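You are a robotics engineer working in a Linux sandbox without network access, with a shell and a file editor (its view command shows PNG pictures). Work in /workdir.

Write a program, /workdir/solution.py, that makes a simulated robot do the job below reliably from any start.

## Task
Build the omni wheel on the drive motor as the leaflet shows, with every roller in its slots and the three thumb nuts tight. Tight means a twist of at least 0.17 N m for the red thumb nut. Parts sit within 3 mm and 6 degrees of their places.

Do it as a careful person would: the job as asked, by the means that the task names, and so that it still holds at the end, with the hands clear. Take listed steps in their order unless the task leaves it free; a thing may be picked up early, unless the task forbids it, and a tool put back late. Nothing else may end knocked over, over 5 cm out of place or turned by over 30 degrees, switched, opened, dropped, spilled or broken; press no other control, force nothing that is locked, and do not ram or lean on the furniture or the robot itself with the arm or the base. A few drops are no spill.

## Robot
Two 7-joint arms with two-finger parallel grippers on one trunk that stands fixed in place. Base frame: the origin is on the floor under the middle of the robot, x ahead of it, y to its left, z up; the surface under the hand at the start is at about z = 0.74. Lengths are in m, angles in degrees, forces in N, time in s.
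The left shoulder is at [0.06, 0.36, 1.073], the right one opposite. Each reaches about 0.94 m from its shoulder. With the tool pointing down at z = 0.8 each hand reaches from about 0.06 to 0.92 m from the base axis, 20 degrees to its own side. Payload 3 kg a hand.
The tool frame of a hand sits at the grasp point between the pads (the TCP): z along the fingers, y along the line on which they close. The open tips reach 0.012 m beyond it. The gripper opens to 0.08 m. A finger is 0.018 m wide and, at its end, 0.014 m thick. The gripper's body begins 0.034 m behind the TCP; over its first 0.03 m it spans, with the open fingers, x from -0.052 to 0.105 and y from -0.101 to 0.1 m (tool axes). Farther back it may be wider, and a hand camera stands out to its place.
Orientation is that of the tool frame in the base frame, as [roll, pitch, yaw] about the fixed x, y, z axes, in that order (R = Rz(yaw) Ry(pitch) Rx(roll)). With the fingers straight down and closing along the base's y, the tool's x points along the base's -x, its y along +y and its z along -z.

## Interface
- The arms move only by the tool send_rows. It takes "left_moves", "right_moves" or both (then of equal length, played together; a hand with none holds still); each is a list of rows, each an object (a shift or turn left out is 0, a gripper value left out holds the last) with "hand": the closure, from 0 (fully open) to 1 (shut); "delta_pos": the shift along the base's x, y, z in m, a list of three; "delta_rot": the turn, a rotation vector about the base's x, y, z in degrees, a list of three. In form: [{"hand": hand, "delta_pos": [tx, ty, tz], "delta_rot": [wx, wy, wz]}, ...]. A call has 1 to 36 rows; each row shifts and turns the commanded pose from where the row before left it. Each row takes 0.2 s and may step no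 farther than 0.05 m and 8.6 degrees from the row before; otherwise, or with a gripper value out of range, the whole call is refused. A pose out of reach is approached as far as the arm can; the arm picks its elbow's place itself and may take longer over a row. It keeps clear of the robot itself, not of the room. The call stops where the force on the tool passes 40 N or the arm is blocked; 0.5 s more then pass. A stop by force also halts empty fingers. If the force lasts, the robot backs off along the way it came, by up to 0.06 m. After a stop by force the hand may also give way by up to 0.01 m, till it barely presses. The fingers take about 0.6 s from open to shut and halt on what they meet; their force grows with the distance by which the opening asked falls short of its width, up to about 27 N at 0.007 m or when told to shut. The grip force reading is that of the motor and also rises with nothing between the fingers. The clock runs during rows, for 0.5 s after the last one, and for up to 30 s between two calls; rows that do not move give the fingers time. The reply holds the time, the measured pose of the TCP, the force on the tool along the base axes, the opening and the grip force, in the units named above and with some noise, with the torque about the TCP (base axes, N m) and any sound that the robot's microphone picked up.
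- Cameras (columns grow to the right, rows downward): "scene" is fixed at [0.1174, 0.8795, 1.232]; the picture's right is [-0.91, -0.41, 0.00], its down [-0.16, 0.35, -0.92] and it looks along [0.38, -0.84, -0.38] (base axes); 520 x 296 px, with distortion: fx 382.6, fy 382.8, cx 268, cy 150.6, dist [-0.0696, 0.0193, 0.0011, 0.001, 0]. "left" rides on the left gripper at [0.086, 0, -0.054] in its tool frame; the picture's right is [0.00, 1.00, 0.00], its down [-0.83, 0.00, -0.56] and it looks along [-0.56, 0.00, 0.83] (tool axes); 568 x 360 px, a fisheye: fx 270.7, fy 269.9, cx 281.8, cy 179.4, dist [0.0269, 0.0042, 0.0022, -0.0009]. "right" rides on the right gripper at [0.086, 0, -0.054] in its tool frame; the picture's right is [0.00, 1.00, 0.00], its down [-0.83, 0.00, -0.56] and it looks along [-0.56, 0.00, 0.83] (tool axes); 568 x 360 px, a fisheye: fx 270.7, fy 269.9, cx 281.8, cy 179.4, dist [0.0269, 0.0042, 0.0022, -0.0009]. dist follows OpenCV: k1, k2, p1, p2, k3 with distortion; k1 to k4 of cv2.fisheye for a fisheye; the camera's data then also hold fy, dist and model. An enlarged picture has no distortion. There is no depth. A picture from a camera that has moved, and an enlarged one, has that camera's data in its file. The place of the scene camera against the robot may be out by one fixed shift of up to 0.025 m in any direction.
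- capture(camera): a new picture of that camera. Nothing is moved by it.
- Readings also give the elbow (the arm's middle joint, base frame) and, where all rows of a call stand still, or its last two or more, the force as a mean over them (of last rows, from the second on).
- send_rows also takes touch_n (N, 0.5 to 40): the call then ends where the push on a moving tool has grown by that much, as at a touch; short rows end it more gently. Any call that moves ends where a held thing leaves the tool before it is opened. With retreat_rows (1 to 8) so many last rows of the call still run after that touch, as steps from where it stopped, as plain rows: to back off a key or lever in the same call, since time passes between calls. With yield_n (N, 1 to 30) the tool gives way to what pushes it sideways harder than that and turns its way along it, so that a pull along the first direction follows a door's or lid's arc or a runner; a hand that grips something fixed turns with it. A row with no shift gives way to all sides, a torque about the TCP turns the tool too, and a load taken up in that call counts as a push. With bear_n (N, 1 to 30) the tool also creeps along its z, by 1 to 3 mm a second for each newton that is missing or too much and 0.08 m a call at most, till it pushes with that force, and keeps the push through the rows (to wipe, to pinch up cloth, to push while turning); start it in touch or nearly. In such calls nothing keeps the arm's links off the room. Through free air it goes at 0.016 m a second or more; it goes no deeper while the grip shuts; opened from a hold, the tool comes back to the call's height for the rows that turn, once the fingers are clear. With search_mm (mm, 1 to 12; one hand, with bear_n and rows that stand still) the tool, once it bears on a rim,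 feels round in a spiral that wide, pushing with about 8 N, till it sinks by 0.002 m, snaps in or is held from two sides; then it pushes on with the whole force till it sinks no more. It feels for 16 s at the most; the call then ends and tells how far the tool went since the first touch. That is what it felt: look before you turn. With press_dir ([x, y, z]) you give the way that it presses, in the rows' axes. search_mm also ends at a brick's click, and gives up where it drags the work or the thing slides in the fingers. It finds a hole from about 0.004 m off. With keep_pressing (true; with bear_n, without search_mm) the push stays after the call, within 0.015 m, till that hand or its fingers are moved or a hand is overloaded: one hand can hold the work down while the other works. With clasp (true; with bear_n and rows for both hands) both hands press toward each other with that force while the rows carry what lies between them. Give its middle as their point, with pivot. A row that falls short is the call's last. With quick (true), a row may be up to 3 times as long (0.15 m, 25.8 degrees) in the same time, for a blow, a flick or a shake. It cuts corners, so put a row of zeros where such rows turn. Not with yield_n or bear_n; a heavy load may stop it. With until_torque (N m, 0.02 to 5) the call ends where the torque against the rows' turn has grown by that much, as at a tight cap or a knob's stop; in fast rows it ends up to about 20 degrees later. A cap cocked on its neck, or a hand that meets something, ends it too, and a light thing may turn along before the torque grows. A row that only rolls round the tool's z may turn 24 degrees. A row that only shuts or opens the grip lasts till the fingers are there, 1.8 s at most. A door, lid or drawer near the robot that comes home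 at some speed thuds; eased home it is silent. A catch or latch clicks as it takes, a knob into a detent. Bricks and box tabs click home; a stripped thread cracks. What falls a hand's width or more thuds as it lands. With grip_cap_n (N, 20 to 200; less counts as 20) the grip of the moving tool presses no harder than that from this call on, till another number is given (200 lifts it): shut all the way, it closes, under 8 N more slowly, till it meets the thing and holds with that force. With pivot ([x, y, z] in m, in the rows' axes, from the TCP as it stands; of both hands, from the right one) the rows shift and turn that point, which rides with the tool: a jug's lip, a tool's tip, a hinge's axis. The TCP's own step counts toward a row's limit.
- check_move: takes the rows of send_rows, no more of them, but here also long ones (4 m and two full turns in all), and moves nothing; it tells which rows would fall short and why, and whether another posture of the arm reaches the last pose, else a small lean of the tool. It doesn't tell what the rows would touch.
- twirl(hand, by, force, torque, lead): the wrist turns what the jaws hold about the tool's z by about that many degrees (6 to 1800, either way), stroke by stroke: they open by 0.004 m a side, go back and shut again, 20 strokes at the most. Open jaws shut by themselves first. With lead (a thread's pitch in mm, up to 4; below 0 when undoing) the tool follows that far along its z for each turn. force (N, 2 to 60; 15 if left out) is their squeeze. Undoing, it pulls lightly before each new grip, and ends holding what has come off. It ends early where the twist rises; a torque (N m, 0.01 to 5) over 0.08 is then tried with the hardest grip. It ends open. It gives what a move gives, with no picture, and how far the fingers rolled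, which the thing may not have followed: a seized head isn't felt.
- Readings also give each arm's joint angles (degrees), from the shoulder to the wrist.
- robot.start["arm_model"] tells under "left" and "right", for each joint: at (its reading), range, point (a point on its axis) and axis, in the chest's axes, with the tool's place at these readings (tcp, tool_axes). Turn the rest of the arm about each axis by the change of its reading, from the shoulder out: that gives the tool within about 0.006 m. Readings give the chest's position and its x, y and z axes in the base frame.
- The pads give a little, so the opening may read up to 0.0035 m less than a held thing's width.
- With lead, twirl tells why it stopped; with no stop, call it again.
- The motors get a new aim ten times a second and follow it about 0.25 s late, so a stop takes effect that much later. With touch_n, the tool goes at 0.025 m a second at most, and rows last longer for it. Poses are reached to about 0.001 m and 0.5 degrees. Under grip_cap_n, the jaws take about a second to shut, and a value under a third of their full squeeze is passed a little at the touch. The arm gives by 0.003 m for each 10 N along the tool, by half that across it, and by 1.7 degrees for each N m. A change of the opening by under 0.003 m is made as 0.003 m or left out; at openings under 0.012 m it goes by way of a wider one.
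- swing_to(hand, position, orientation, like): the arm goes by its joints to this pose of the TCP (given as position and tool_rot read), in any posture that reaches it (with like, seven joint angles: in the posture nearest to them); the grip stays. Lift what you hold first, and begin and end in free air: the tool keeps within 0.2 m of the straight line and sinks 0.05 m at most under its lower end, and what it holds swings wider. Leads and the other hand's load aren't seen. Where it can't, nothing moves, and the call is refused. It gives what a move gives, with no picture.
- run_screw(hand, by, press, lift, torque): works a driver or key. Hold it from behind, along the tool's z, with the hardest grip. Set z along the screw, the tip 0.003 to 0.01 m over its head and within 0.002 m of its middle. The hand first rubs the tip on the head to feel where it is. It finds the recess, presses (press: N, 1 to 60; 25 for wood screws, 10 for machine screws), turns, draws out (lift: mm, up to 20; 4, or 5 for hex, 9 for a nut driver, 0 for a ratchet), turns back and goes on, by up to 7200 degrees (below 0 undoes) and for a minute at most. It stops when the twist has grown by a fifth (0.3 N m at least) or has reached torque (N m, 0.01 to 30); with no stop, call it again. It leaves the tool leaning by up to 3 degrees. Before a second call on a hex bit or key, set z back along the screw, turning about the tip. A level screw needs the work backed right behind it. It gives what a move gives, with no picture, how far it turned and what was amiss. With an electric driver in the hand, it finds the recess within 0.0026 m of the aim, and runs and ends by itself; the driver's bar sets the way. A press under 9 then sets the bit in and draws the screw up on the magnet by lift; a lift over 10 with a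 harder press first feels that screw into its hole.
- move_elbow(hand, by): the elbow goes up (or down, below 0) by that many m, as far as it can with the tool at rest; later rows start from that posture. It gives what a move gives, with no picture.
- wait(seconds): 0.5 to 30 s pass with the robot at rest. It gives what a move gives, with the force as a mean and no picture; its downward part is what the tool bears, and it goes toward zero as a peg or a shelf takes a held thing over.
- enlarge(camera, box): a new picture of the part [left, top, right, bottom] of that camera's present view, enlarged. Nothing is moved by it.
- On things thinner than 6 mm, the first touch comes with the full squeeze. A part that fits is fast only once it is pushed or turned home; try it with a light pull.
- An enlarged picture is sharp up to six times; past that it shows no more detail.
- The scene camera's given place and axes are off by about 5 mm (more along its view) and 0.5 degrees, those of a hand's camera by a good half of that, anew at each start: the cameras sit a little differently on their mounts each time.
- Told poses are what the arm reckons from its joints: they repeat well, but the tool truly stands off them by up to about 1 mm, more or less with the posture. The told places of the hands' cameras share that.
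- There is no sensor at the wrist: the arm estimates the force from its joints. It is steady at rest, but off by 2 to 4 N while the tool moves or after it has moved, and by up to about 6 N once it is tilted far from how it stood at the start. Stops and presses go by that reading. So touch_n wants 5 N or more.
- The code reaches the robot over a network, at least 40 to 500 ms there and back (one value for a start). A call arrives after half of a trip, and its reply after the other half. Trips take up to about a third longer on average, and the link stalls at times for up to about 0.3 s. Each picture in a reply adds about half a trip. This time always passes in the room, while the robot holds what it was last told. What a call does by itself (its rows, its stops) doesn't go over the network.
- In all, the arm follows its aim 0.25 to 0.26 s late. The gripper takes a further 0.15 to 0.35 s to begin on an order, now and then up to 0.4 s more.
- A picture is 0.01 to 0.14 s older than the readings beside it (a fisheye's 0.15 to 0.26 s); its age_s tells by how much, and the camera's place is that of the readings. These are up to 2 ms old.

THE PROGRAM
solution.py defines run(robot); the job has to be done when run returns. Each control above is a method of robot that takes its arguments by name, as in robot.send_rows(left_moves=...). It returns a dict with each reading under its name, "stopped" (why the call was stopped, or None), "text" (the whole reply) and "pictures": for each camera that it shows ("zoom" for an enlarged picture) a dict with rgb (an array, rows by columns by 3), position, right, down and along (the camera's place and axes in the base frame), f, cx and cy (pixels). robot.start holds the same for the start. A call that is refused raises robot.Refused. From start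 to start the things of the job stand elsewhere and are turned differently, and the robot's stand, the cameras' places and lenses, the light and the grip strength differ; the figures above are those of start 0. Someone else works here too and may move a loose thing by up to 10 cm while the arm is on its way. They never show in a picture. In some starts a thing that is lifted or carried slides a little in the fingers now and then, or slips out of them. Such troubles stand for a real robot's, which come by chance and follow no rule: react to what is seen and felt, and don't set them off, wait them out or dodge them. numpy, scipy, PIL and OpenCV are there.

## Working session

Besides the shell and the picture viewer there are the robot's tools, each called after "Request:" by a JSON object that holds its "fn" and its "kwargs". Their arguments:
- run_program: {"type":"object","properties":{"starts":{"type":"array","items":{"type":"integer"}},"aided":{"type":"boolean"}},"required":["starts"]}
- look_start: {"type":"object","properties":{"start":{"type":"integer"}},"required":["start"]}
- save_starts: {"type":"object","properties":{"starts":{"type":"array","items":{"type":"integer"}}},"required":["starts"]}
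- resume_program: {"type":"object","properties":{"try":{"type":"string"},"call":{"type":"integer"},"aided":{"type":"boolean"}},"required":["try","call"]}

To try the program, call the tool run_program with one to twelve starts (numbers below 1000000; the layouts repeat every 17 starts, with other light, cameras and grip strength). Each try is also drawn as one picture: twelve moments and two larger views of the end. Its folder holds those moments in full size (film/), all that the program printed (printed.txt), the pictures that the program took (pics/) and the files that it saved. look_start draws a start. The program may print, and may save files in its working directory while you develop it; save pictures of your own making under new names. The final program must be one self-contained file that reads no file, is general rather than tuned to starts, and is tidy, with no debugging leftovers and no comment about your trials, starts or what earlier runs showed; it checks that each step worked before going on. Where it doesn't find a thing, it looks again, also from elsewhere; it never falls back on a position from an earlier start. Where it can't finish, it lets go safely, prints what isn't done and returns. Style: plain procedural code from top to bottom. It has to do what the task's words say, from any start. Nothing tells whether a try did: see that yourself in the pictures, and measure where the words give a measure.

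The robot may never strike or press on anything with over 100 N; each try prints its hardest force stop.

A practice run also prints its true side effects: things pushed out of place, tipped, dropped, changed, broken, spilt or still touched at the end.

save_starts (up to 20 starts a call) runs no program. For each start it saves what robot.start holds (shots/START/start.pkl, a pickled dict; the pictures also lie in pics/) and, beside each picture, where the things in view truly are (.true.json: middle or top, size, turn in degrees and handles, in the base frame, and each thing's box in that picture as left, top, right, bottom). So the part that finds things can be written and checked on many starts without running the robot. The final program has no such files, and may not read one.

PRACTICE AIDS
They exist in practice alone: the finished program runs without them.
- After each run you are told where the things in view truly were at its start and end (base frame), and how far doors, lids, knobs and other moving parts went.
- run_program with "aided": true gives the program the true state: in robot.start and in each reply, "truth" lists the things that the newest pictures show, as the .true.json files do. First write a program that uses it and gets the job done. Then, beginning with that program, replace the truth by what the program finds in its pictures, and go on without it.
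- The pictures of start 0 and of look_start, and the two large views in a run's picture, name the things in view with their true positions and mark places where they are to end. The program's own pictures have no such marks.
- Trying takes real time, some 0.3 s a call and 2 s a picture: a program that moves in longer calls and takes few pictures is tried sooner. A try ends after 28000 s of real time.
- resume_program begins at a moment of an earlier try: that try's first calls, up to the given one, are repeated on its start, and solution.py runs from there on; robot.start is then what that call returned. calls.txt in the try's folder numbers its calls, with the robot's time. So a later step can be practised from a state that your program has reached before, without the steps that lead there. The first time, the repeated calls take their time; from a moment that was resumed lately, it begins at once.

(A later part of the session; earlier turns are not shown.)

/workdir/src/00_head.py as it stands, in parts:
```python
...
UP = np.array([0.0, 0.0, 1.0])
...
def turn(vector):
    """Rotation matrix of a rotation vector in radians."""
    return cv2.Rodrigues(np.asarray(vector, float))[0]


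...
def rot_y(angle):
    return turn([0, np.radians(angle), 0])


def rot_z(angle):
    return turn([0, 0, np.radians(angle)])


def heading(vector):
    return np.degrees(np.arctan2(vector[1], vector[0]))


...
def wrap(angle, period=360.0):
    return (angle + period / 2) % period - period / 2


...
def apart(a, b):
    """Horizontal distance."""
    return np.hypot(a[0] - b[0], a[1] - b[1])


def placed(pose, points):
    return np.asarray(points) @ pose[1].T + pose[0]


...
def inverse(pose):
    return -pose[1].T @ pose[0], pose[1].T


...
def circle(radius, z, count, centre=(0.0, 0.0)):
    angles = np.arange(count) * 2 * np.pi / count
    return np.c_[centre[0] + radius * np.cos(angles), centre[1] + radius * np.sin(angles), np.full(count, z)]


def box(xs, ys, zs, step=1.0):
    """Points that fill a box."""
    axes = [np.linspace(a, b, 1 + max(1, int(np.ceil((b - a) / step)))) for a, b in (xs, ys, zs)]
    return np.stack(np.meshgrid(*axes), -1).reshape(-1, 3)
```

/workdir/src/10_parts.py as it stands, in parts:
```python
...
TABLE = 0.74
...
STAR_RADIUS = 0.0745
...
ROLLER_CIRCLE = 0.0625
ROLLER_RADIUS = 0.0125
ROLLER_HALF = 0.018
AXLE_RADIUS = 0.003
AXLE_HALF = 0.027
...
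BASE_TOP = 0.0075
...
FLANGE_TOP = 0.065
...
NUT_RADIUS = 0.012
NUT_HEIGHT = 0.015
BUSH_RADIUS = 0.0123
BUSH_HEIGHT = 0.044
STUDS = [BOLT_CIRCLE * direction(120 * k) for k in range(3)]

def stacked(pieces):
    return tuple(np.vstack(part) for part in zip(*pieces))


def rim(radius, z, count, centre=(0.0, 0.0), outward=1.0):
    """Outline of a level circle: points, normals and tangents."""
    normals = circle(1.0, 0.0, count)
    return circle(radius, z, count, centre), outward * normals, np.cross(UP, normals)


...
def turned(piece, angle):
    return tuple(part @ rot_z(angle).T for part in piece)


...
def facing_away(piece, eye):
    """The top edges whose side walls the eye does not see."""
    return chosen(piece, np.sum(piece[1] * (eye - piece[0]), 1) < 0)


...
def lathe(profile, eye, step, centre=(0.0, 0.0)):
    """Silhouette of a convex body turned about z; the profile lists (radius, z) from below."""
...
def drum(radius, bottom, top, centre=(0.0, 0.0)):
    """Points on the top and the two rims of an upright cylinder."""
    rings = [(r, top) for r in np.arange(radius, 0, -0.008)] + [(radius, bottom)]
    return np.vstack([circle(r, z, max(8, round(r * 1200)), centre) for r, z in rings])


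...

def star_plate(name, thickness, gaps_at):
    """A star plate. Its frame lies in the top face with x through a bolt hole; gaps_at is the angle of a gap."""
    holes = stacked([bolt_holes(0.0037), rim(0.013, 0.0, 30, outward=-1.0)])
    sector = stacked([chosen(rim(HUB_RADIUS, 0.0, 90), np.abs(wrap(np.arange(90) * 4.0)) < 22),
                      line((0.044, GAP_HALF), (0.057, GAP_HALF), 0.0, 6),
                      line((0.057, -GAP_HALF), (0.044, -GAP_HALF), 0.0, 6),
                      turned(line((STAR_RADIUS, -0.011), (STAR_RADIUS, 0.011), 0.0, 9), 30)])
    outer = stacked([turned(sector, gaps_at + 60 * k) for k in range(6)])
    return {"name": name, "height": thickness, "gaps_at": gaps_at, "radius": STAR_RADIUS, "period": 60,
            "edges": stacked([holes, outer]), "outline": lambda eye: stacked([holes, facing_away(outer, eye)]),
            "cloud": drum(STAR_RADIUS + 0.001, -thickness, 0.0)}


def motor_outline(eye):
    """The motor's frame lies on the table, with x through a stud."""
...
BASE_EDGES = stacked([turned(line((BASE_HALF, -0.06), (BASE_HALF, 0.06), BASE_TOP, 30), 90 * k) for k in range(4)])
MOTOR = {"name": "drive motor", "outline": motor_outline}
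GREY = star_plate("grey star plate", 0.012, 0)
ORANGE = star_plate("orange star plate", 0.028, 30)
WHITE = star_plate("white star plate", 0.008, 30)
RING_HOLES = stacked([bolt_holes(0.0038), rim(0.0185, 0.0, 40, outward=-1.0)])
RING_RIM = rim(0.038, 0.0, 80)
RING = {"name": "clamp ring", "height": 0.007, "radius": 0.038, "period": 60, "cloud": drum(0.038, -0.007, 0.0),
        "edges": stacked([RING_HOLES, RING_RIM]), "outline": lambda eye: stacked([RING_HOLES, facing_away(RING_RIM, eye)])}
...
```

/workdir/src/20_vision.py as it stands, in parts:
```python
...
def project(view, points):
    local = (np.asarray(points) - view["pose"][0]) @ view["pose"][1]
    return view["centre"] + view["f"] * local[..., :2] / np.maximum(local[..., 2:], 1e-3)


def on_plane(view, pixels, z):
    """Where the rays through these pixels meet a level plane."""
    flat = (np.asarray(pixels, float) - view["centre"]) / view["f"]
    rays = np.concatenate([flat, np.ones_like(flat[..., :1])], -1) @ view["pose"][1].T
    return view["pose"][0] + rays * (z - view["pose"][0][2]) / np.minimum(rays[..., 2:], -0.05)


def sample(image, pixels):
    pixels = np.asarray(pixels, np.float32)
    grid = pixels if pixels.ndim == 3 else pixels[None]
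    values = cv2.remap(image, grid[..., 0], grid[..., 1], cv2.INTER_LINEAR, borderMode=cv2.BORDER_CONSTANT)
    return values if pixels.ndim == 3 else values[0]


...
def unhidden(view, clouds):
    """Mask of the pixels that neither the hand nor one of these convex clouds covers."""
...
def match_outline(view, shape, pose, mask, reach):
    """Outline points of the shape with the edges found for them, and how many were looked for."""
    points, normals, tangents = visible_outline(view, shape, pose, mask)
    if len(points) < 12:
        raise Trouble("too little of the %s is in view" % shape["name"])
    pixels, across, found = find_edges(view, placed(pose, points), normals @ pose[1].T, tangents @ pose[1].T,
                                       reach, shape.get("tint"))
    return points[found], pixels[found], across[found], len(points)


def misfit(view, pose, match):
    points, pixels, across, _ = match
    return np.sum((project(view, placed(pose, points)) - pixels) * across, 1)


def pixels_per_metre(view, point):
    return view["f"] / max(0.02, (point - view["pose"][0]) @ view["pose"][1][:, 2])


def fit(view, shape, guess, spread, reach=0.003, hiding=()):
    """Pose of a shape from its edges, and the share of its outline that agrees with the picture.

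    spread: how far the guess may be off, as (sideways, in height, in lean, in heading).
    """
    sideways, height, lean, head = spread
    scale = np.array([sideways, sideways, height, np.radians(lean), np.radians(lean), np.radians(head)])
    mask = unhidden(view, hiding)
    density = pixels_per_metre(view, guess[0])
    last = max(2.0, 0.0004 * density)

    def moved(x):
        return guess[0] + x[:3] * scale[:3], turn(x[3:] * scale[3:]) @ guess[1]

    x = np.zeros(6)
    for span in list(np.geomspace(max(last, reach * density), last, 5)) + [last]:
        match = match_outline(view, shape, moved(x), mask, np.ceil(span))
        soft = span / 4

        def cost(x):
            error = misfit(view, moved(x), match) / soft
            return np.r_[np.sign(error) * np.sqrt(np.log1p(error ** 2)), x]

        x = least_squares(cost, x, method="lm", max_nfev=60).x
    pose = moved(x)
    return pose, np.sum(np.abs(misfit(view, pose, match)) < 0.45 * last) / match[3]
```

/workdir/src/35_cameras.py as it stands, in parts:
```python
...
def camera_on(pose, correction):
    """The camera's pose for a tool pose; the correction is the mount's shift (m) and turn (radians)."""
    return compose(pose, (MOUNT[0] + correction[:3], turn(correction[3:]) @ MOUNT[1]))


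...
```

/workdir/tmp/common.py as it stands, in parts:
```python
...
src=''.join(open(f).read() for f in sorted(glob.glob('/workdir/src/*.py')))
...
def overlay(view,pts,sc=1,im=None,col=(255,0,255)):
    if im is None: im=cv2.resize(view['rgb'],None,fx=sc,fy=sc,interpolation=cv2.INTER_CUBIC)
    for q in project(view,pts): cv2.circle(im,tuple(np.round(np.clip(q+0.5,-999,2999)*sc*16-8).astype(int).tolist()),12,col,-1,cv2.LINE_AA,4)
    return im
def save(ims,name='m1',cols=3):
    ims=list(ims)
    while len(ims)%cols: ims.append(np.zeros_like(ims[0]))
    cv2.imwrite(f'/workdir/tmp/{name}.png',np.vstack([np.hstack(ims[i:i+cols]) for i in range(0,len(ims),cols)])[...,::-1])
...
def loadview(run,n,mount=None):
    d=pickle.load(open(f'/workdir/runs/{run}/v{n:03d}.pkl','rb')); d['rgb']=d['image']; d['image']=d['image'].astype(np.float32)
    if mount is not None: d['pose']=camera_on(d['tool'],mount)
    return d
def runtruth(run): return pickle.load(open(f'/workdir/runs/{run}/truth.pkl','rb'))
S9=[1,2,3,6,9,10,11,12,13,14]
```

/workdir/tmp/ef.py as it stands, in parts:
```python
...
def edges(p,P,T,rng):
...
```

View /workdir/tmp/m1.png

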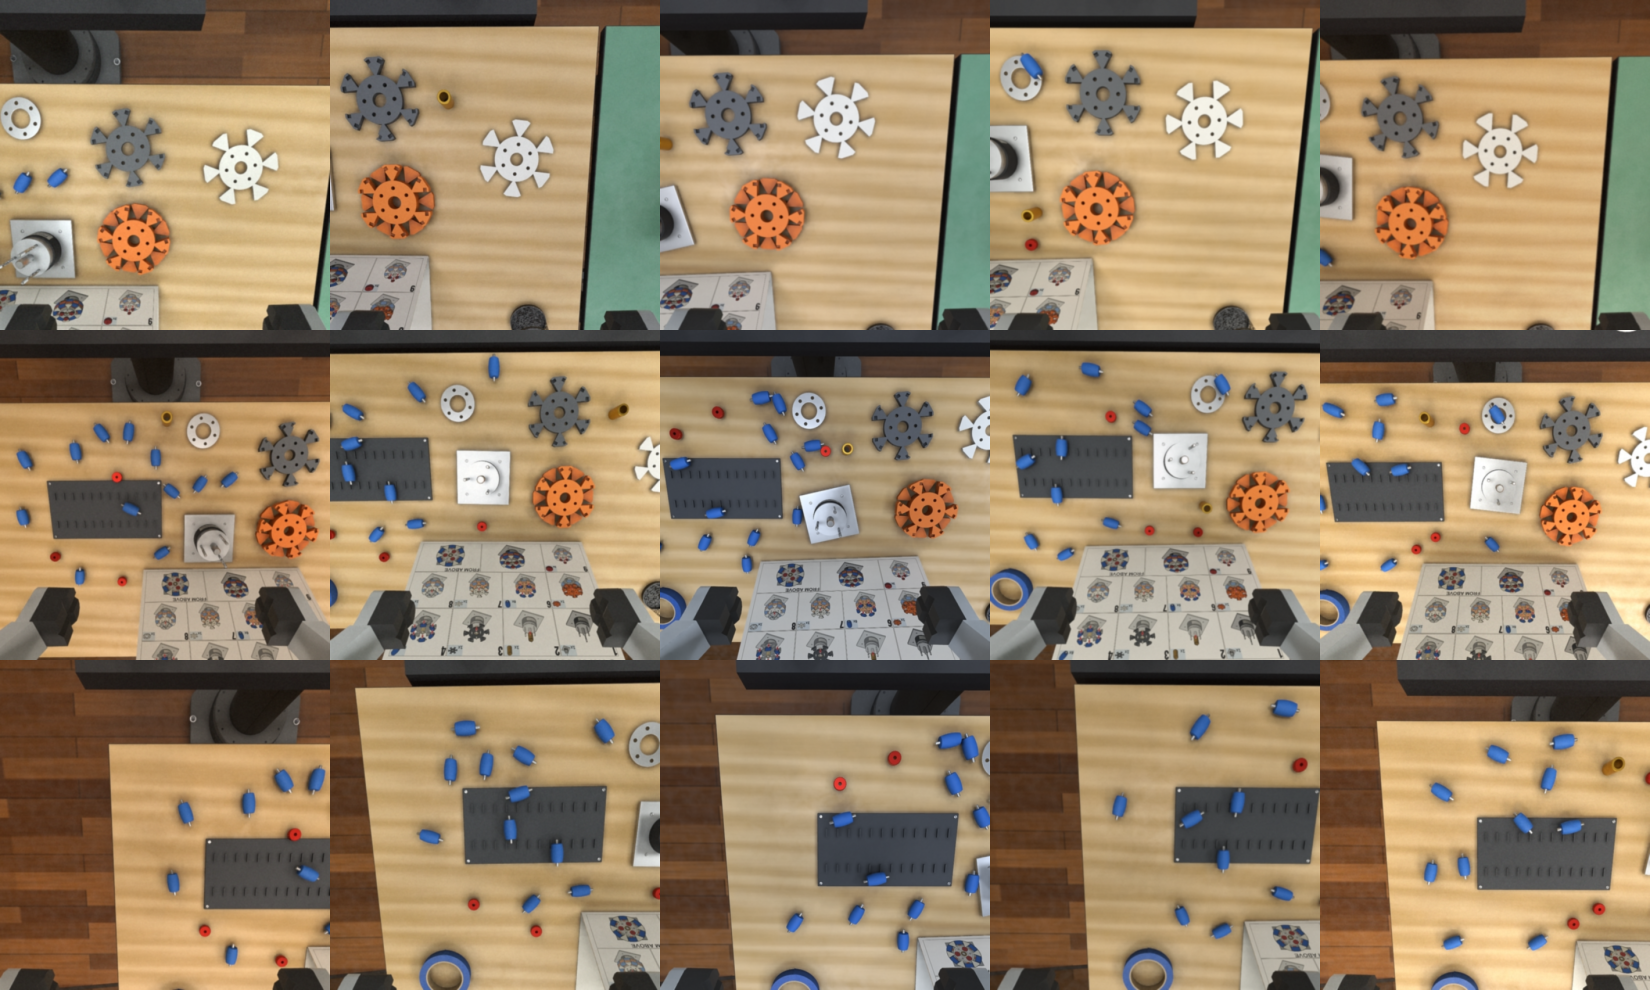

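```bash
cd /workdir && python3 - <<'E'
s=open('src/20_vision.py').read()
i=s.index('def fit(view')
s=s[:i]+'''def softened(errors):
    """Residuals whose squares grow slowly for outliers."""
    return np.sign(errors) * np.sqrt(np.log1p(errors ** 2))


def spans(view, point, reach):
    """Shrinking distances in pixels within which to look for edges."""
    density = pixels_per_metre(view, point)
    last = max(2.0, 0.0004 * density)
    return np.r_[np.geomspace(max(last, reach * density), last, 5), last]


def agreement(view, pose, match, span):
    return np.sum(np.abs(misfit(view, pose, match)) < 0.45 * span) / match[3]


def fit(views, shape, guess, spread, reach=0.003, hiding=()):
    """Pose of a shape from its edges, and the share of its outline that agrees with the last picture.

    spread: how far the guess may be off, as (sideways, in height, in lean, in heading).
    """
    sideways, height, lean, head = spread
    scale = np.array([sideways, sideways, height, np.radians(lean), np.radians(lean), np.radians(head)])
    masks = [unhidden(view, hiding) for view in views]

    def moved(x):
        return guess[0] + x[:3] * scale[:3], turn(x[3:] * scale[3:]) @ guess[1]

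    def cost(x):
        pose = moved(x)
        return np.concatenate([softened(4 * misfit(view, pose, match) / span)
                               for view, match, span in zip(views, matches, widths)] + [x])

    x = np.zeros(6)
    for widths in zip(*[spans(view, guess[0], reach) for view in views]):
        matches = [match_outline(view, shape, moved(x), mask, span) for view, mask, span in zip(views, masks, widths)]
        x = least_squares(cost, x, method="lm", max_nfev=60).x
    return moved(x), agreement(views[-1], moved(x), matches[-1], widths[-1])


'''
s=s.replace('''                                       reach, shape.get("tint"))''','''                                       np.ceil(reach), shape.get("tint"))''')
open('src/20_vision.py','w').write(s)
E
cat > src/25_finding.py <<'E'
# ---------------------------------------------------------------- finding things in a picture

def ramp(values, low, high):
    return np.clip((values - low) / (high - low), 0, 1).astype(np.float32)


def colour_map(image, colour):
    """How well each pixel has the named colour, from 0 to 1."""
    red, green, blue = np.moveaxis(image + 4, -1, 0)
    neutral = ramp(np.abs(red - blue) / (red + blue), 0.19, 0.11) * ramp(np.abs(red - green) / (red + green), 0.11, 0.06)
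    light = np.percentile(red[red > 4], 75) if np.any(red > 4) else 255
    return {"blue": lambda: ramp((blue - red) / (blue + red), 0.2, 0.34) * ramp(blue, 22, 36),
            "red": lambda: ramp(green / red, 0.44, 0.34) * ramp(red, 28, 40),
            "brass": lambda: ramp(blue / green, 0.5, 0.38) * ramp(green / red, 0.52, 0.6),
            "orange": lambda: ramp(green / red, 0.7, 0.62) * ramp(blue / red, 0.45, 0.36),
            "grey": lambda: neutral * ramp(green / light, 0.8, 0.66),
            "white": lambda: neutral * ramp(green / light, 0.66, 0.8),
            "metal": lambda: neutral * ramp(green / light, 0.3, 0.45)}[colour]()


def plan_of(view, centre, half, grain, hiding):
    """The picture laid flat on the level plane through a centre, the mask of what is seen there, and the places."""
    steps = np.arange(-round(half / grain), round(half / grain) + 1) * grain
    places = centre + np.stack(np.meshgrid(steps, steps, [0.0]), -1)[:, :, 0]
    pixels = project(view, places)
    blur = 0.4 * grain * pixels_per_metre(view, centre)
    image = cv2.GaussianBlur(view["image"], (0, 0), blur) if blur > 0.8 else view["image"]
    return sample(image, pixels), sample(unhidden(view, hiding), pixels), places


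def cast(view, points, centre):
    """Where points appear in a plan, relative to its centre."""
    return (on_plane(view, project(view, points), centre[2]) - centre)[:, :2]


def correlate(field, kernel):
    return cv2.filter2D(field.astype(np.float32), -1, kernel.astype(np.float32), borderType=cv2.BORDER_CONSTANT)


def match_edges(view, outlines, centre, half, grain, hiding, colour=None):
    """The best match among outlines, given about the centre: its score, its number and where the centre goes."""
    image, seen, places = plan_of(view, centre, half, grain, hiding)
    dx, dy = (cv2.Sobel(image, cv2.CV_32F, a, 1 - a) / 8 for a in (1, 0))
    field = np.sum((dx + 1j * dy) ** 2, 2) / (np.sum(dx ** 2 + dy ** 2, 2) + 60) * seen
    gate = 1.0
    if colour:
        size = round(0.06 / grain) | 1
        gate = ramp(cv2.blur(colour_map(image, colour) * seen, (size, size)), 0.2, 0.4)
    best = (0.0, 0, centre)
    for number, (points, _, tangents) in enumerate(outlines):
        flat = cast(view, centre + points, centre)
        along = (cast(view, centre + points + 1e-4 * tangents, centre) - flat) @ [1, 1j]
        reach = int(np.abs(flat).max() / grain) + 2
        kernel = np.zeros((2 * reach + 1,) * 2, complex)
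        cells = np.round(flat / grain).astype(int) + reach
        np.add.at(kernel, (cells[:, 1], cells[:, 0]), -(along / np.abs(along)) ** 2 / len(points))
        scores = (correlate(field.real, kernel.real) + correlate(field.imag, kernel.imag)) * gate
        peak = np.unravel_index(scores.argmax(), scores.shape)
        if scores[peak] > best[0]:
            best = (scores[peak], number, places[peak])
    return best


def footprint(view, z):
    """Middle and half width of what a picture shows of a level plane."""
    size = view["image"].shape[0]
    corners = on_plane(view, [[0, 0], [0, size], [size, 0], [size, size]], z)
    corners[:, :2] = np.clip(corners[:, :2], view["pose"][0][:2] - 0.42, view["pose"][0][:2] + 0.42)
    return (corners.min(0) + corners.max(0)) / 2, np.ptp(corners, axis=0).max() / 2


def find_flat(view, shape, hiding):
    """A plate or the ring on the table, as a list of at most one pose."""
    centre, half = footprint(view, TABLE + shape["height"])
    angles = np.arange(0, 60, 3)
    score, number, place = match_edges(view, [turned(shape["edges"], angle) for angle in angles],
                                       centre, half, 0.0014, hiding, shape["colour"])
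    if score < 0.42:
        return []
    pose, quality = fit([view], shape, (place, rot_z(angles[number])), (0.003, 0.003, 1, 3), 0.002, hiding)
    return [pose] if quality > 0.5 else []


def find_small(view, shape, hiding, floor=TABLE):
    """Poses of all rollers, nuts or bushes in a picture, by their colour and then their edges."""
    grain, reach = 0.001, 48
    centre, half = footprint(view, floor + shape["height"])
    image, seen, places = plan_of(view, centre, half, grain, hiding)
    tinted = colour_map(image, shape["colour"]) * seen
    count, labels, stats, _ = cv2.connectedComponentsWithStats((tinted > 0.5).astype(np.uint8))
    found = []
    for left, top, width, height, area in stats[1:]:
        if area < 120 or max(width, height) > 150:
            continue
        window = np.s_[max(0, top - 12):top + height + 12, max(0, left - 12):left + width + 12]
        middle = places[top + height // 2, left + width // 2]
        bodies = np.zeros((len(shape["rests"]), 2 * reach + 1, 2 * reach + 1), np.uint8)
        for body, frame in zip(bodies, shape["rests"]):
            flat = cast(view, placed((middle, frame), shape["body"]), middle)
            cv2.fillConvexPoly(body, cv2.convexHull(np.round(flat / grain + reach).astype(np.int32)), 1)
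        bands = [cv2.dilate(body, np.ones((7, 7), np.uint8)) - body for body in bodies]
        rest = tinted[window].copy()
        for _ in range(4):
            scores = np.array([correlate(rest, body / body.sum() - 0.6 * band / band.sum())
                               for body, band in zip(bodies, bands)])
            number, row, column = np.unravel_index(scores.argmax(), scores.shape)
            if scores[number, row, column] < 0.42:
                break
            guess = (places[window][row, column], shape["rests"][number])
            taken = cv2.warpAffine(bodies[number], np.float32([[1, 0, column - reach], [0, 1, row - reach]]), rest.shape[::-1])
            rest[taken > 0] = 0
            pose, quality = fit([view], shape, guess, (0.003, 0.002, shape["sway"], 8), 0.003, hiding)
            if quality > 0.5 and all(apart(pose[0], other[0]) > 0.015 for other in found):
                found.append(pose)
    return found


def find_leaflet(view):
    """Pose of the leaflet's foot: the middle of its lower edge, with x pointing behind it."""
    grain = 0.003
    centre, half = footprint(view, TABLE)
    image, seen, places = plan_of(view, centre, half + 0.06, grain, ())
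    paper = (colour_map(image, "metal") - 0.5) * seen
    steps = np.arange(-90, 91) * grain
    grid = np.stack(np.meshgrid(steps, steps, [0.0]), -1)[:, :, 0]
    best = (0.0, None)
    for angle in np.arange(-24, 25, 1.5):
        behind, across, _ = np.moveaxis(np.abs(grid @ rot_z(angle) - [-1, 0, 0]) - [1, 0, 0], -1, 0)
        inside = (behind > 0) & (behind < 0.04) & (across < LEAFLET_HALF)
        outside = (behind > -0.015) & (behind < 0.025) & (across < LEAFLET_HALF + 0.04) & ~inside
        scores = correlate(paper, inside / inside.sum() - outside / outside.sum())
        peak = np.unravel_index(scores.argmax(), scores.shape)
        if scores[peak] > best[0]:
            best = (scores[peak], (places[peak], rot_z(angle)))
    return best[1] if best[0] > 0.45 else None


def find_motor(view, hiding):
    """Rough pose of the motor by its square base; which way the studs stand is left open."""
    centre, half = footprint(view, TABLE + BASE_TOP)
    angles = np.arange(0, 90, 3)
    score, number, place = match_edges(view, [turned(BASE_EDGES, angle) for angle in angles],
                                       centre, half, 0.0014, hiding, "metal")
    return (place - BASE_TOP * UP, rot_z(angles[number])) if score > 0.45 else None


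def match_motor(view, guess, turns):
    """The motor's pose near a guess, trying these turns of it: the score and the pose."""
    frames = [rot_z(angle) @ guess[1] for angle in turns]
    middle = FLANGE_TOP * UP
    outlines = []
    for frame in frames:
        points, normals, tangents = motor_outline(placed(inverse((guess[0], frame)), view["pose"][0]))
        outlines.append((points @ frame.T - middle, normals @ frame.T, tangents @ frame.T))
    score, number, place = match_edges(view, outlines, guess[0] + middle, 0.11, 0.0008, ())
    return score, (place - middle, frames[number])


E
python3 - <<'E'
s=open('/workdir/src/10_parts.py').read()
s=s.replace('STUDS = [','LEAFLET_HALF = 0.21\nSTUDS = [')
s=s.replace('def star_plate(name, thickness, gaps_at):','def star_plate(colour, thickness, gaps_at):')
s=s.replace('''return {"name": name, "height": thickness, "gaps_at": gaps_at, "radius": STAR_RADIUS, "period": 60,''','''return {"name": colour + " star plate", "colour": colour, "height": thickness, "gaps_at": gaps_at,''')
for c in ('grey','orange','white'): s=s.replace(f'star_plate("{c} star plate"',f'star_plate("{c}"')
i=s.index('RING = {')
s=s[:i]+'''RING = {"name": "clamp ring", "colour": "metal", "height": 0.007, "cloud": drum(0.038, -0.007, 0.0),
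        "edges": stacked([RING_HOLES, RING_RIM]), "outline": lambda eye: stacked([RING_HOLES, facing_away(RING_RIM, eye)])}
BARREL = [(np.sqrt((ROLLER_CIRCLE + ROLLER_RADIUS) ** 2 - z * z) - ROLLER_CIRCLE, z)
          for z in np.linspace(-ROLLER_HALF, ROLLER_HALF, 7)]
BARREL_CLOUD = np.vstack([circle(r, z, 16) for r, z in BARREL])
ROLLER = {"name": "blue roller", "colour": "blue", "tint": (-0.7, 0.0, 0.7), "height": ROLLER_RADIUS, "sway": 5,
          "rests": [rot_z(angle) @ rot_y(90) for angle in range(0, 180, 10)], "body": BARREL_CLOUD,
          "outline": lambda eye: lathe([(0, -ROLLER_HALF)] + BARREL + [(0, ROLLER_HALF)], eye, 0.001),
          "cloud": np.vstack([BARREL_CLOUD, drum(AXLE_RADIUS, -AXLE_HALF, AXLE_HALF)])}
NUT_HEAD = [(0, -0.01), (NUT_RADIUS - 0.0003, -0.01), (NUT_RADIUS - 0.0003, -0.001), (0.0108, 0.0), (0, 0.0)]
NUT = {"name": "red thumb nut", "colour": "red", "height": NUT_HEIGHT, "sway": 2, "rests": [np.eye(3)],
       "outline": lambda eye: stacked([lathe(NUT_HEAD, eye, 0.001), rim(0.0032, 0.0, 20, outward=-1.0)]),
       "body": drum(NUT_RADIUS, -0.01, 0.0), "cloud": drum(NUT_RADIUS, -NUT_HEIGHT, 0.0)}
BUSH_WALL = [(0, -BUSH_HEIGHT), (BUSH_RADIUS, -BUSH_HEIGHT), (BUSH_RADIUS, 0.0), (0, 0.0)]
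BUSH_CLOUD = drum(BUSH_RADIUS, -BUSH_HEIGHT, 0.0)
BUSH = {"name": "brass bush", "colour": "brass", "height": BUSH_HEIGHT, "sway": 2, "rests": [np.eye(3)],
        "outline": lambda eye: stacked([lathe(BUSH_WALL, eye, 0.0015), rim(0.0087, 0.0, 36, outward=-1.0)]),
        "body": BUSH_CLOUD, "cloud": BUSH_CLOUD}
LEAFLET_CLOUD = box((0.0, 0.3), (-LEAFLET_HALF - 0.005, LEAFLET_HALF + 0.005), (0.0, 0.0), 0.012) @ rot_y(-60).T


'''
open('/workdir/src/10_parts.py','w').write(s)
E
cat > tmp/det.py <<'E'
from common import *
import time
ims=[]
for s in map(int,sys.argv[1:]) if sys.argv[1:] else S9:
    run=f'009_start{s}'; T=runtruth(run); V=[loadview(run,n) for n in (2,0,1)]; t0=time.time()
    L=find_leaflet(V[0]); hide=[placed(L,LEAFLET_CLOUD)]
    m=find_motor(V[0],hide); tm=[t for t in T if t['name']=='drive motor'][0]
    out=f"{s} leaf {L[0][:2].round(3).tolist()} {heading(L[1][:,0]):.0f} motor {((m[0][:2]-tm['centre'][:2])*1000).round().tolist()} {wrap(heading(m[1][:,0])-tm['yaw'],90):.0f} |"
    F=[]
    for sh in (ORANGE,GREY,WHITE,RING,ROLLER,NUT,BUSH):
        P=[]
        for k,v in enumerate(V):
            try: ps=(find_flat if 'edges' in sh else find_small)(v,sh,hide)
            except Trouble as e: print(e); ps=[]
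            for p in ps:
                F.append((k,sh,p))
                if all(apart(p[0],q[0])>0.015 for q in P): P.append(p)
        if sh in (ORANGE,) and P: hide.append(placed(P[0],sh['cloud']))
        e=[min([apart(t['centre'],p[0]) for p in P],default=1)*1000 for t in T if t['name']==sh['name']]
        out+=f" {sh['colour']} {len(P)}({max(e,default=0):.0f})"
    print(out,f'{time.time()-t0:.0f}s')
    for k,v in enumerate(V):
        im=v['rgb'].copy()
        for kk,sh,p in F:
            if kk==k: overlay(v,placed(p,sh['outline'](placed(inverse(p),v['pose'][0]))[0]),im=im)
        overlay(v,placed(L,LEAFLET_CLOUD)[::3],im=im,col=(0,255,0)); ims.append(im)
save(ims[:6],'m1',3)
E
cd tmp; python3 det.py
```

```text
1 leaf [0.697, 0.196] 0 motor [-2.0, -0.0] 0 | orange 1(3) grey 1(2) white 2(2) metal 1(3) blue 12(5) red 3(0) brass 1(3) 24s
2 leaf [0.749, 0.144] 6 motor [-2.0, -3.0] -1 | orange 1(4) grey 1(2) white 1(3) metal 1(3) blue 12(5) red 3(0) brass 0(1000) 17s
3 leaf [0.618, 0.059] 0 motor [-1.0, 2.0] 2 | orange 1(3) grey 1(2) white 2(1) metal 1(0) blue 14(5) red 3(0) brass 1(4) 26s
6 leaf [0.735, 0.071] 2 motor [-1.0, 6.0] -1 | orange 1(5) grey 1(4) white 1(6) metal 1(4) blue 12(6) red 3(0) brass 1(5) 20s
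9 leaf [0.66, 0.091] 0 motor [-2.0, -1.0] -1 | orange 1(2) grey 1(2) white 1(4) metal 1(1) blue 14(6) red 3(0) brass 0(1000) 26s
10 leaf [0.642, 0.05] 2 motor [-5.0, 5.0] 1 | orange 1(5) grey 1(4) white 1(2) metal 1(5) blue 14(10) red 3(0) brass 1(4) 29s
11 leaf [0.717, 0.148] -3 motor [-3.0, -1.0] -1 | orange 1(3) grey 1(5) white 2(3) metal 1(3) blue 12(11) red 3(0) brass 1(4) 26s
12 leaf [0.628, 0.082] 0 motor [-3.0, 5.0] -1 | orange 1(4) grey 1(6) white 1(2) metal 1(5) blue 14(9) red 3(0) brass 1(3) 22s
13 leaf [0.594, 0.155] 0 motor [-5.0, 5.0] 1 | orange 1(6) grey 1(6) white 1(6) metal 1(5) blue 13(11) red 3(0) brass 1(7) 17s
14 leaf [0.683, 0.077] 0 motor [5.0, -2.0] 1 | orange 1(6) grey 1(6) white 1(1) metal 1(7) blue 12(7) red 3(0) brass 1(6) 23s
```

```bash
cd /workdir/tmp && python3 det.py 9 3 >/dev/null
```

```text
(no output)
```

View /workdir/tmp/m1.png

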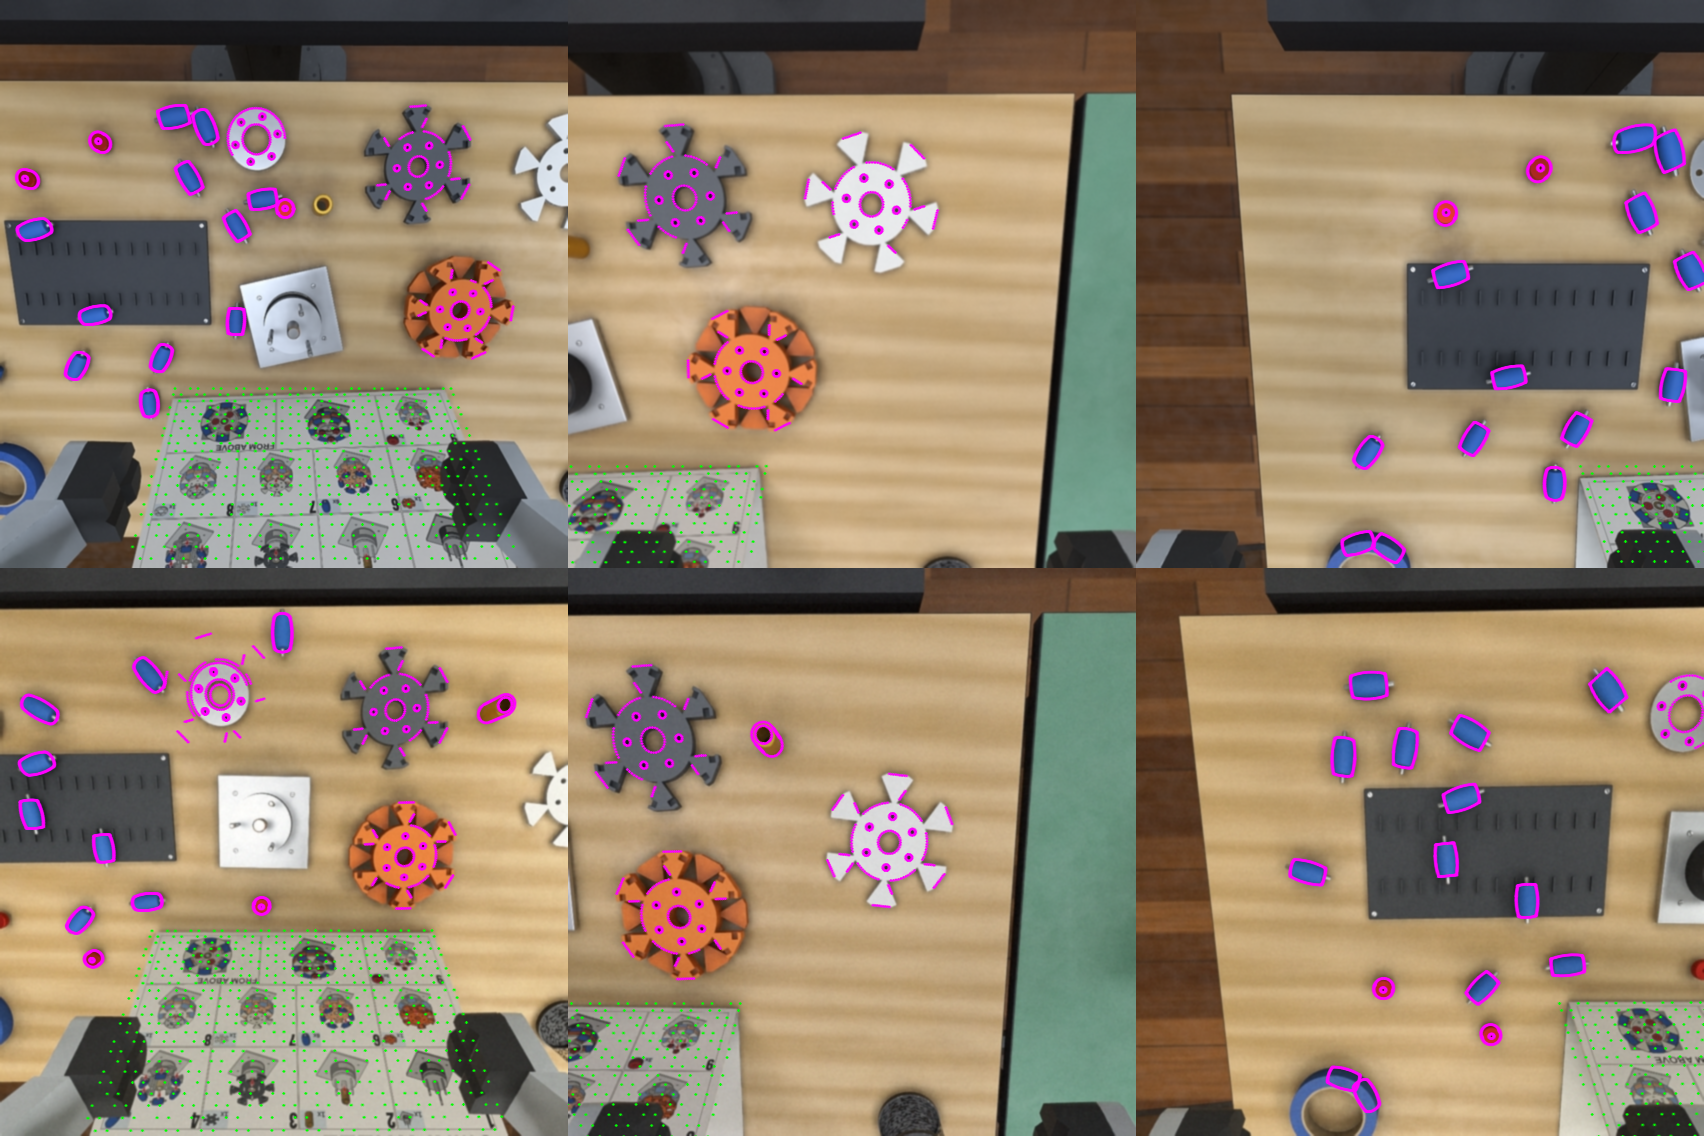

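```bash
cd /workdir && python3 - <<'E'
s=open('src/25_finding.py').read()
s=s.replace('''            cv2.fillConvexPoly(body, cv2.convexHull(np.round(flat / grain + reach).astype(np.int32)), 1)
        bands = [cv2.dilate(body, np.ones((7, 7), np.uint8)) - body for body in bodies]
''','''            cv2.fillConvexPoly(body, cv2.convexHull(np.round(flat / grain + reach).astype(np.int32)), 1)
        bands = [cv2.dilate(body, np.ones((7, 7), np.uint8)) - body for body in bodies]
        cv2.circle(bodies[0], (reach, reach), round(shape["bore"] / grain), 0, -1)
''')
s=s.replace("if area < 120 or","if area < 60 or")
s=s.replace('''"brass": lambda: ramp(blue / green, 0.5, 0.38)''','''"brass": lambda: ramp(blue / green, 0.58, 0.46)''')
open('src/25_finding.py','w').write(s)
s=open('src/10_parts.py').read()
s=s.replace('"sway": 5,','"sway": 5, "bore": 0.0,').replace('"height": NUT_HEIGHT, "sway": 2,','"height": NUT_HEIGHT, "sway": 2, "bore": 0.003,').replace('"height": BUSH_HEIGHT, "sway": 2,','"height": BUSH_HEIGHT, "sway": 2, "bore": 0.009,')
open('src/10_parts.py','w').write(s)
E
cd tmp; cat > b.py <<'E'
import common
from common import *
s0=common.src.replace("    return [pose] if quality > 0.5","    LOG.append((shape['name'],score,quality,pose))\n    return [pose] if quality > 0.5").replace("            if quality > 0.5 and all","            LOG.append((shape['name'],scores[number,row,column],quality,pose))\n            if quality > 0.5 and all").replace("< 0.42:","< 0.25:")
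exec(s0); LOG=[]; R={}
for s in S9:
    run=f'009_start{s}'; T=runtruth(run); V=[loadview(run,n) for n in (2,0,1)]
    L=find_leaflet(V[0]); hide=[placed(L,LEAFLET_CLOUD)]; LOG.clear()
    for sh in (ORANGE,GREY,WHITE,RING,ROLLER,NUT,BUSH):
        for v in V:
            try: ps=(find_flat if 'edges' in sh else find_small)(v,sh,hide)
            except Trouble: pass
    for n,sc,q,p in LOG:
        ok=any(t['name']==n and apart(t['centre'],p[0])<0.014 for t in T)
        R.setdefault((n,ok),[]).append((round(float(sc),2),round(float(q),2)))
for k in sorted(R):
    a=sorted(R[k]); print(k,len(a),a[:9] if k[1] else a[::-1][:14], 'minq',sorted(x[1] for x in a)[:5])
print(sorted(R[('red thumb nut',False)])[::4]); print(sorted(R[('blue roller',False)])[:26])
E
python3 b.py
```

```text
('blue roller', False) 64 [(0.93, 1.0), (0.93, 0.96), (0.92, 1.0), (0.92, 0.96), (0.91, 1.0), (0.91, 1.0), (0.87, 1.0), (0.87, 0.99), (0.87, 0.99), (0.86, 0.92), (0.85, 1.0), (0.85, 0.95), (0.84, 0.91), (0.83, 0.99)] minq [0.16, 0.38, 0.38, 0.39, 0.4]
('blue roller', True) 168 [(0.36, 1.0), (0.38, 0.32), (0.69, 0.99), (0.7, 1.0), (0.71, 0.97), (0.72, 0.96), (0.73, 0.92), (0.73, 0.97), (0.74, 0.97)] minq [0.32, 0.82, 0.82, 0.86, 0.87]
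('brass bush', False) 68 [(0.45, 0.46), (0.45, 0.38), (0.38, 0.43), (0.36, 0.72), (0.36, 0.45), (0.36, 0.21), (0.35, 0.48), (0.35, 0.23), (0.35, 0.16), (0.35, 0.15), (0.35, 0.14), (0.34, 0.51), (0.34, 0.47), (0.33, 0.29)] minq [0.09, 0.1, 0.12, 0.13, 0.14]
('brass bush', True) 19 [(0.4, 1.0), (0.41, 0.38), (0.42, 1.0), (0.45, 0.54), (0.59, 0.78), (0.62, 0.88), (0.66, 0.97), (0.71, 0.89), (0.72, 0.94)] minq [0.38, 0.54, 0.78, 0.86, 0.88]
('clamp ring', False) 6 [(0.39, 0.5), (0.39, 0.31), (0.39, 0.3), (0.39, 0.24), (0.38, 0.45), (0.37, 0.34)] minq [0.24, 0.3, 0.31, 0.34, 0.45]
('clamp ring', True) 17 [(0.37, 0.93), (0.64, 0.97), (0.78, 0.9), (0.79, 0.91), (0.8, 0.82), (0.81, 0.78), (0.83, 0.94), (0.85, 0.87), (0.86, 0.92)] minq [0.78, 0.82, 0.87, 0.9, 0.91]
('grey star plate', True) 20 [(0.74, 0.99), (0.75, 0.97), (0.75, 1.0), (0.76, 0.92), (0.76, 0.92), (0.76, 0.97), (0.76, 0.98), (0.77, 0.99), (0.78, 0.98)] minq [0.92, 0.92, 0.97, 0.97, 0.97]
('orange star plate', True) 19 [(0.77, 0.99), (0.88, 0.99), (0.88, 0.99), (0.89, 0.98), (0.89, 1.0), (0.9, 0.97), (0.9, 0.99), (0.91, 1.0), (0.92, 0.98)] minq [0.97, 0.98, 0.98, 0.98, 0.99]
('red thumb nut', False) 52 [(0.88, 0.96), (0.87, 0.98), (0.86, 0.92), (0.84, 1.0), (0.83, 1.0), (0.83, 1.0), (0.83, 0.95), (0.83, 0.95), (0.83, 0.94), (0.82, 1.0), (0.81, 1.0), (0.81, 1.0), (0.81, 0.96), (0.81, 0.96)] minq [0.71, 0.71, 0.85, 0.91, 0.92]
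('white star plate', False) 10 [(0.48, 0.69), (0.45, 0.73), (0.43, 0.67), (0.42, 0.72), (0.39, 0.67), (0.39, 0.66), (0.37, 0.73), (0.37, 0.59), (0.34, 0.59), (0.33, 0.63)] minq [0.59, 0.59, 0.63, 0.66, 0.67]
('white star plate', True) 13 [(0.41, 1.0), (0.86, 1.0), (0.93, 1.0), (0.95, 1.0), (0.95, 1.0), (0.95, 1.0), (0.95, 1.0), (0.96, 1.0), (0.97, 0.93)] minq [0.93, 1.0, 1.0, 1.0, 1.0]
[(0.27, 1.0), (0.7, 1.0), (0.73, 1.0), (0.74, 1.0), (0.75, 1.0), (0.76, 1.0), (0.77, 1.0), (0.78, 1.0), (0.79, 1.0), (0.8, 1.0), (0.81, 1.0), (0.83, 0.95), (0.84, 1.0)]
[(0.3, 0.16), (0.3, 0.54), (0.3, 0.59), (0.36, 0.47), (0.38, 0.61), (0.4, 0.53), (0.42, 0.53), (0.45, 0.4), (0.5, 0.43), (0.51, 0.5), (0.52, 0.47), (0.52, 0.56), (0.53, 0.51), (0.53, 0.56), (0.58, 0.58), (0.61, 0.57), (0.61, 0.59), (0.62, 0.61), (0.62, 0.63), (0.62, 0.94), (0.63, 0.49), (0.65, 0.38), (0.69, 0.55), (0.7, 0.54), (0.71, 0.95), (0.71, 0.96)]
```

```bash
cd /workdir && python3 - <<'E'
s=open('src/25_finding.py').read()
s=s.replace("    if score < 0.42:\n","    if score < 0.52:\n").replace("return [pose] if quality > 0.5 else []","return [pose] if quality > 0.6 else []")
s=s.replace("if scores[number, row, column] < 0.42:","if scores[number, row, column] < 0.33:").replace("if quality > 0.5 and all","if quality > 0.74 and all")
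open('src/25_finding.py','w').write(s)
s=open('src/35_cameras.py').read()
s+='''def solve_mount(views, motors):
    """The mount's correction and the motor's pose that explain all views, given the motor as each view has it."""
    start = (np.r_[np.mean([pose[0][:2] for pose in motors], 0), TABLE], motors[0][1])
    scale = np.r_[[0.005] * 3, [0.007] * 3, 0.02, 0.02, 0.001, 0.1]
    matches = [match_outline(view, MOTOR, pose, unhidden(view, ()), 2.0) for view, pose in zip(views, motors)]

    def unpacked(x):
        x = x * scale
        return x[:6], (start[0] + x[6:9], turn(x[9] * UP) @ start[1])

    def errors(x):
        correction, motor = unpacked(x)
        return [misfit(dict(view, pose=camera_on(view["tool"], correction)), motor, match)
                for view, match in zip(views, matches)]

    x = np.zeros(10)
    for soft in (20.0, 5.0, 1.0):
        x = least_squares(lambda x: np.r_[softened(np.concatenate(errors(x)) / soft) * 0.3, x], x, method="lm").x
    return *unpacked(x), max(np.median(np.abs(error)) for error in errors(x))


'''
open('src/35_cameras.py','w').write(s)
E
cat > tmp/cal.py <<'E'
from common import *
ims=[]; C={}
for s in S9:
    run=f'009_start{s}'; T=runtruth(run); v=loadview(run,2)
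    L=find_leaflet(v); hide=[placed(L,LEAFLET_CLOUD)]
    m=find_motor(v,hide); tm=[t for t in T if t['name']=='drive motor'][0]
    for h,ns in (('right',range(3,7)),('left',range(7,11))):
        V=[loadview(run,n) for n in ns]; out=''
        if h=='right':
            sc=[[match_motor(v,m,[a+d for d in (-2,0,2)]) for a in (0,90,180,270)] for v in V]
            tot=np.array([[x[0] for x in r] for r in sc]); k=tot.sum(0).argmax(); out+=str(tot.mean(0)); G=[r[k][1] for r in sc]
        else: G=[match_motor(v,mot,[0])[1] for v in V]
        F=[fit([v],MOTOR,g,(0.003,0.005,0.4,2),0.003) for v,g in zip(V,G)]
        c,mot,res=solve_mount(V,[f[0] for f in F]); C[s,h]=(c,mot)
        print(s,h[0],out,'q',np.array([f[1] for f in F]),'mount',(c[:3]*1000).round(1),np.degrees(c[3:]),'motor',((mot[0]-np.r_[tm['centre'][:2],0.74])*1000).round(1),f"{wrap(heading(mot[1][:,0])-tm['yaw'],120):.1f} res {res:.2f}")
pickle.dump(C,open('cal.pkl','wb'))
E
cd tmp; python3 cal.py
```

```text
1 r [0.46 0.42 0.42 0.72] q [0.82 0.69 0.69 0.7 ] mount [-2.6 -1.2 -0. ] [-0.19  0.29 -0.43] motor [ 0.8 -0.5  0.4] 0.5 res 0.86
1 l  q [0.83 0.74 0.8  0.79] mount [ 0.8  3.2 -2.5] [ 0.05 -0.07  0.24] motor [ 0.3 -0.5  1.1] -0.2 res 0.71
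2 r [0.42 0.41 0.41 0.65] q [0.82 0.7  0.82 0.75] mount [-0.7  2.1 -1. ] [-0.19  0.12 -0.15] motor [ 0.4 -0.4  0.7] 0.6 res 0.55
2 l  q [0.85 0.81 0.75 0.77] mount [ 2.7  2.2 -1.7] [-0.03 -0.08 -0.04] motor [0.1 0.1 0.3] 0.5 res 0.73
3 r [0.45 0.43 0.44 0.72] q [0.83 0.71 0.78 0.7 ] mount [-0.5 -3.   0.6] [-0.38  0.07  0.37] motor [ 0.4 -0.3  0.1] 0.5 res 0.77
3 l  q [0.85 0.79 0.81 0.77] mount [ 0.   1.  -0.1] [ 0.07 -0.03  0.24] motor [0.6 0.4 0.7] 0.3 res 0.65
6 r [0.38 0.36 0.38 0.61] q [0.86 0.73 0.7  0.68] mount [-0.  -2.2 -3.5] [-0.02  0.23  0.28] motor [0.8 0.6 0.6] 0.1 res 0.60
6 l  q [0.82 0.76 0.83 0.77] mount [ 0.9  1.2 -1.6] [-0.18 -0.16  0.22] motor [0.8 1.  1.1] -0.4 res 0.63
9 r [0.44 0.42 0.44 0.76] q [0.78 0.71 0.73 0.69] mount [-1.6 -2.  -1.1] [-0.27  0.23 -0.19] motor [-0.1 -0.7  0.4] -0.1 res 0.70
9 l  q [0.77 0.8  0.74 0.79] mount [ 0.  -2.2  0.1] [ 0.01 -0.14  0.04] motor [ 0.5 -0.2  0.3] -0.2 res 0.69
10 r [0.58 0.37 0.34 0.36] q [0.66 0.87 0.72 0.7 ] mount [ 4.7 -0.7 -7. ] [0.32 0.   0.42] motor [0.  2.3 0.4] -0.4 res 0.65
10 l  q [0.63 0.71 0.61 0.76] mount [-6.3 -5.4  5.4] [-0.99  1.09 -0.52] motor [ 2.5  1.1 -1.2] 0.1 res 0.98
11 r [0.38 0.67 0.38 0.38] q [0.8  0.78 0.6  0.69] mount [-4.4 -2.4  3.6] [-0.26  0.22 -0.5 ] motor [-0.6 -1.3  0.1] 0.3 res 0.84
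11 l  q [0.83 0.8  0.78 0.8 ] mount [ 3.5  1.1 -4.6] [-0.53 -0.14  0.89] motor [-0.4 -1.   0.6] -0.6 res 0.78
12 r [0.41 0.4  0.41 0.69] q [0.79 0.66 0.78 0.67] mount [ 1.8 -3.1 -1.1] [ 0.11 -0.35 -0.12] motor [-1.   0.2  0.9] -0.6 res 0.88
12 l  q [0.83 0.8  0.64 0.78] mount [ 1.5 -1.1 -0.2] [-0.13 -0.01  0.27] motor [-0.2 -0.2  1. ] -0.6 res 0.73
13 r [0.37 0.37 0.37 0.58] q [0.85 0.76 0.82 0.7 ] mount [-2.1 -2.1 -0.1] [ 0.14 -0.2  -0.27] motor [-0.8 -0.1  1.1] 0.9 res 0.62
13 l  q [0.85 0.76 0.78 0.78] mount [ 3.5  3.9 -3. ] [-0.1  -0.1  -0.24] motor [ 0.8 -0.9  0.4] 0.8 res 0.57
14 r [0.43 0.39 0.4  0.65] q [0.74 0.76 0.78 0.71] mount [ 4.9  2.5 -3. ] [0.13 0.32 0.07] motor [0.7 0.3 0.9] 0.2 res 0.60
14 l  q [0.77 0.62 0.64 0.7 ] mount [ 2.1 -1.2 -0.5] [ 0.08 -0.14 -0.07] motor [ 0.4  0.2 -0. ] 0.8 res 0.66
```

```bash
cd /workdir/tmp && cat > b.py <<'E'
from common import *
C=pickle.load(open('cal.pkl','rb')); ims=[]
for s,h,ns in ((10,'left',(7,8)),(3,'right',(4,6))):
    c,m=C[s,h]
    for n in ns:
        v=loadview(f'009_start{s}',n,c); im=overlay(v,placed(m,motor_outline(placed(inverse(m),v['pose'][0]))[0]),2)
        u=(project(v,m[0]+0.06*UP)*2).astype(int); x0,y0=np.clip(u-400,0,1136-800); ims.append(im[y0:y0+800,x0:x0+800])
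save(ims,'m1',2)
E
python3 b.py
```

```text
(no output)
```

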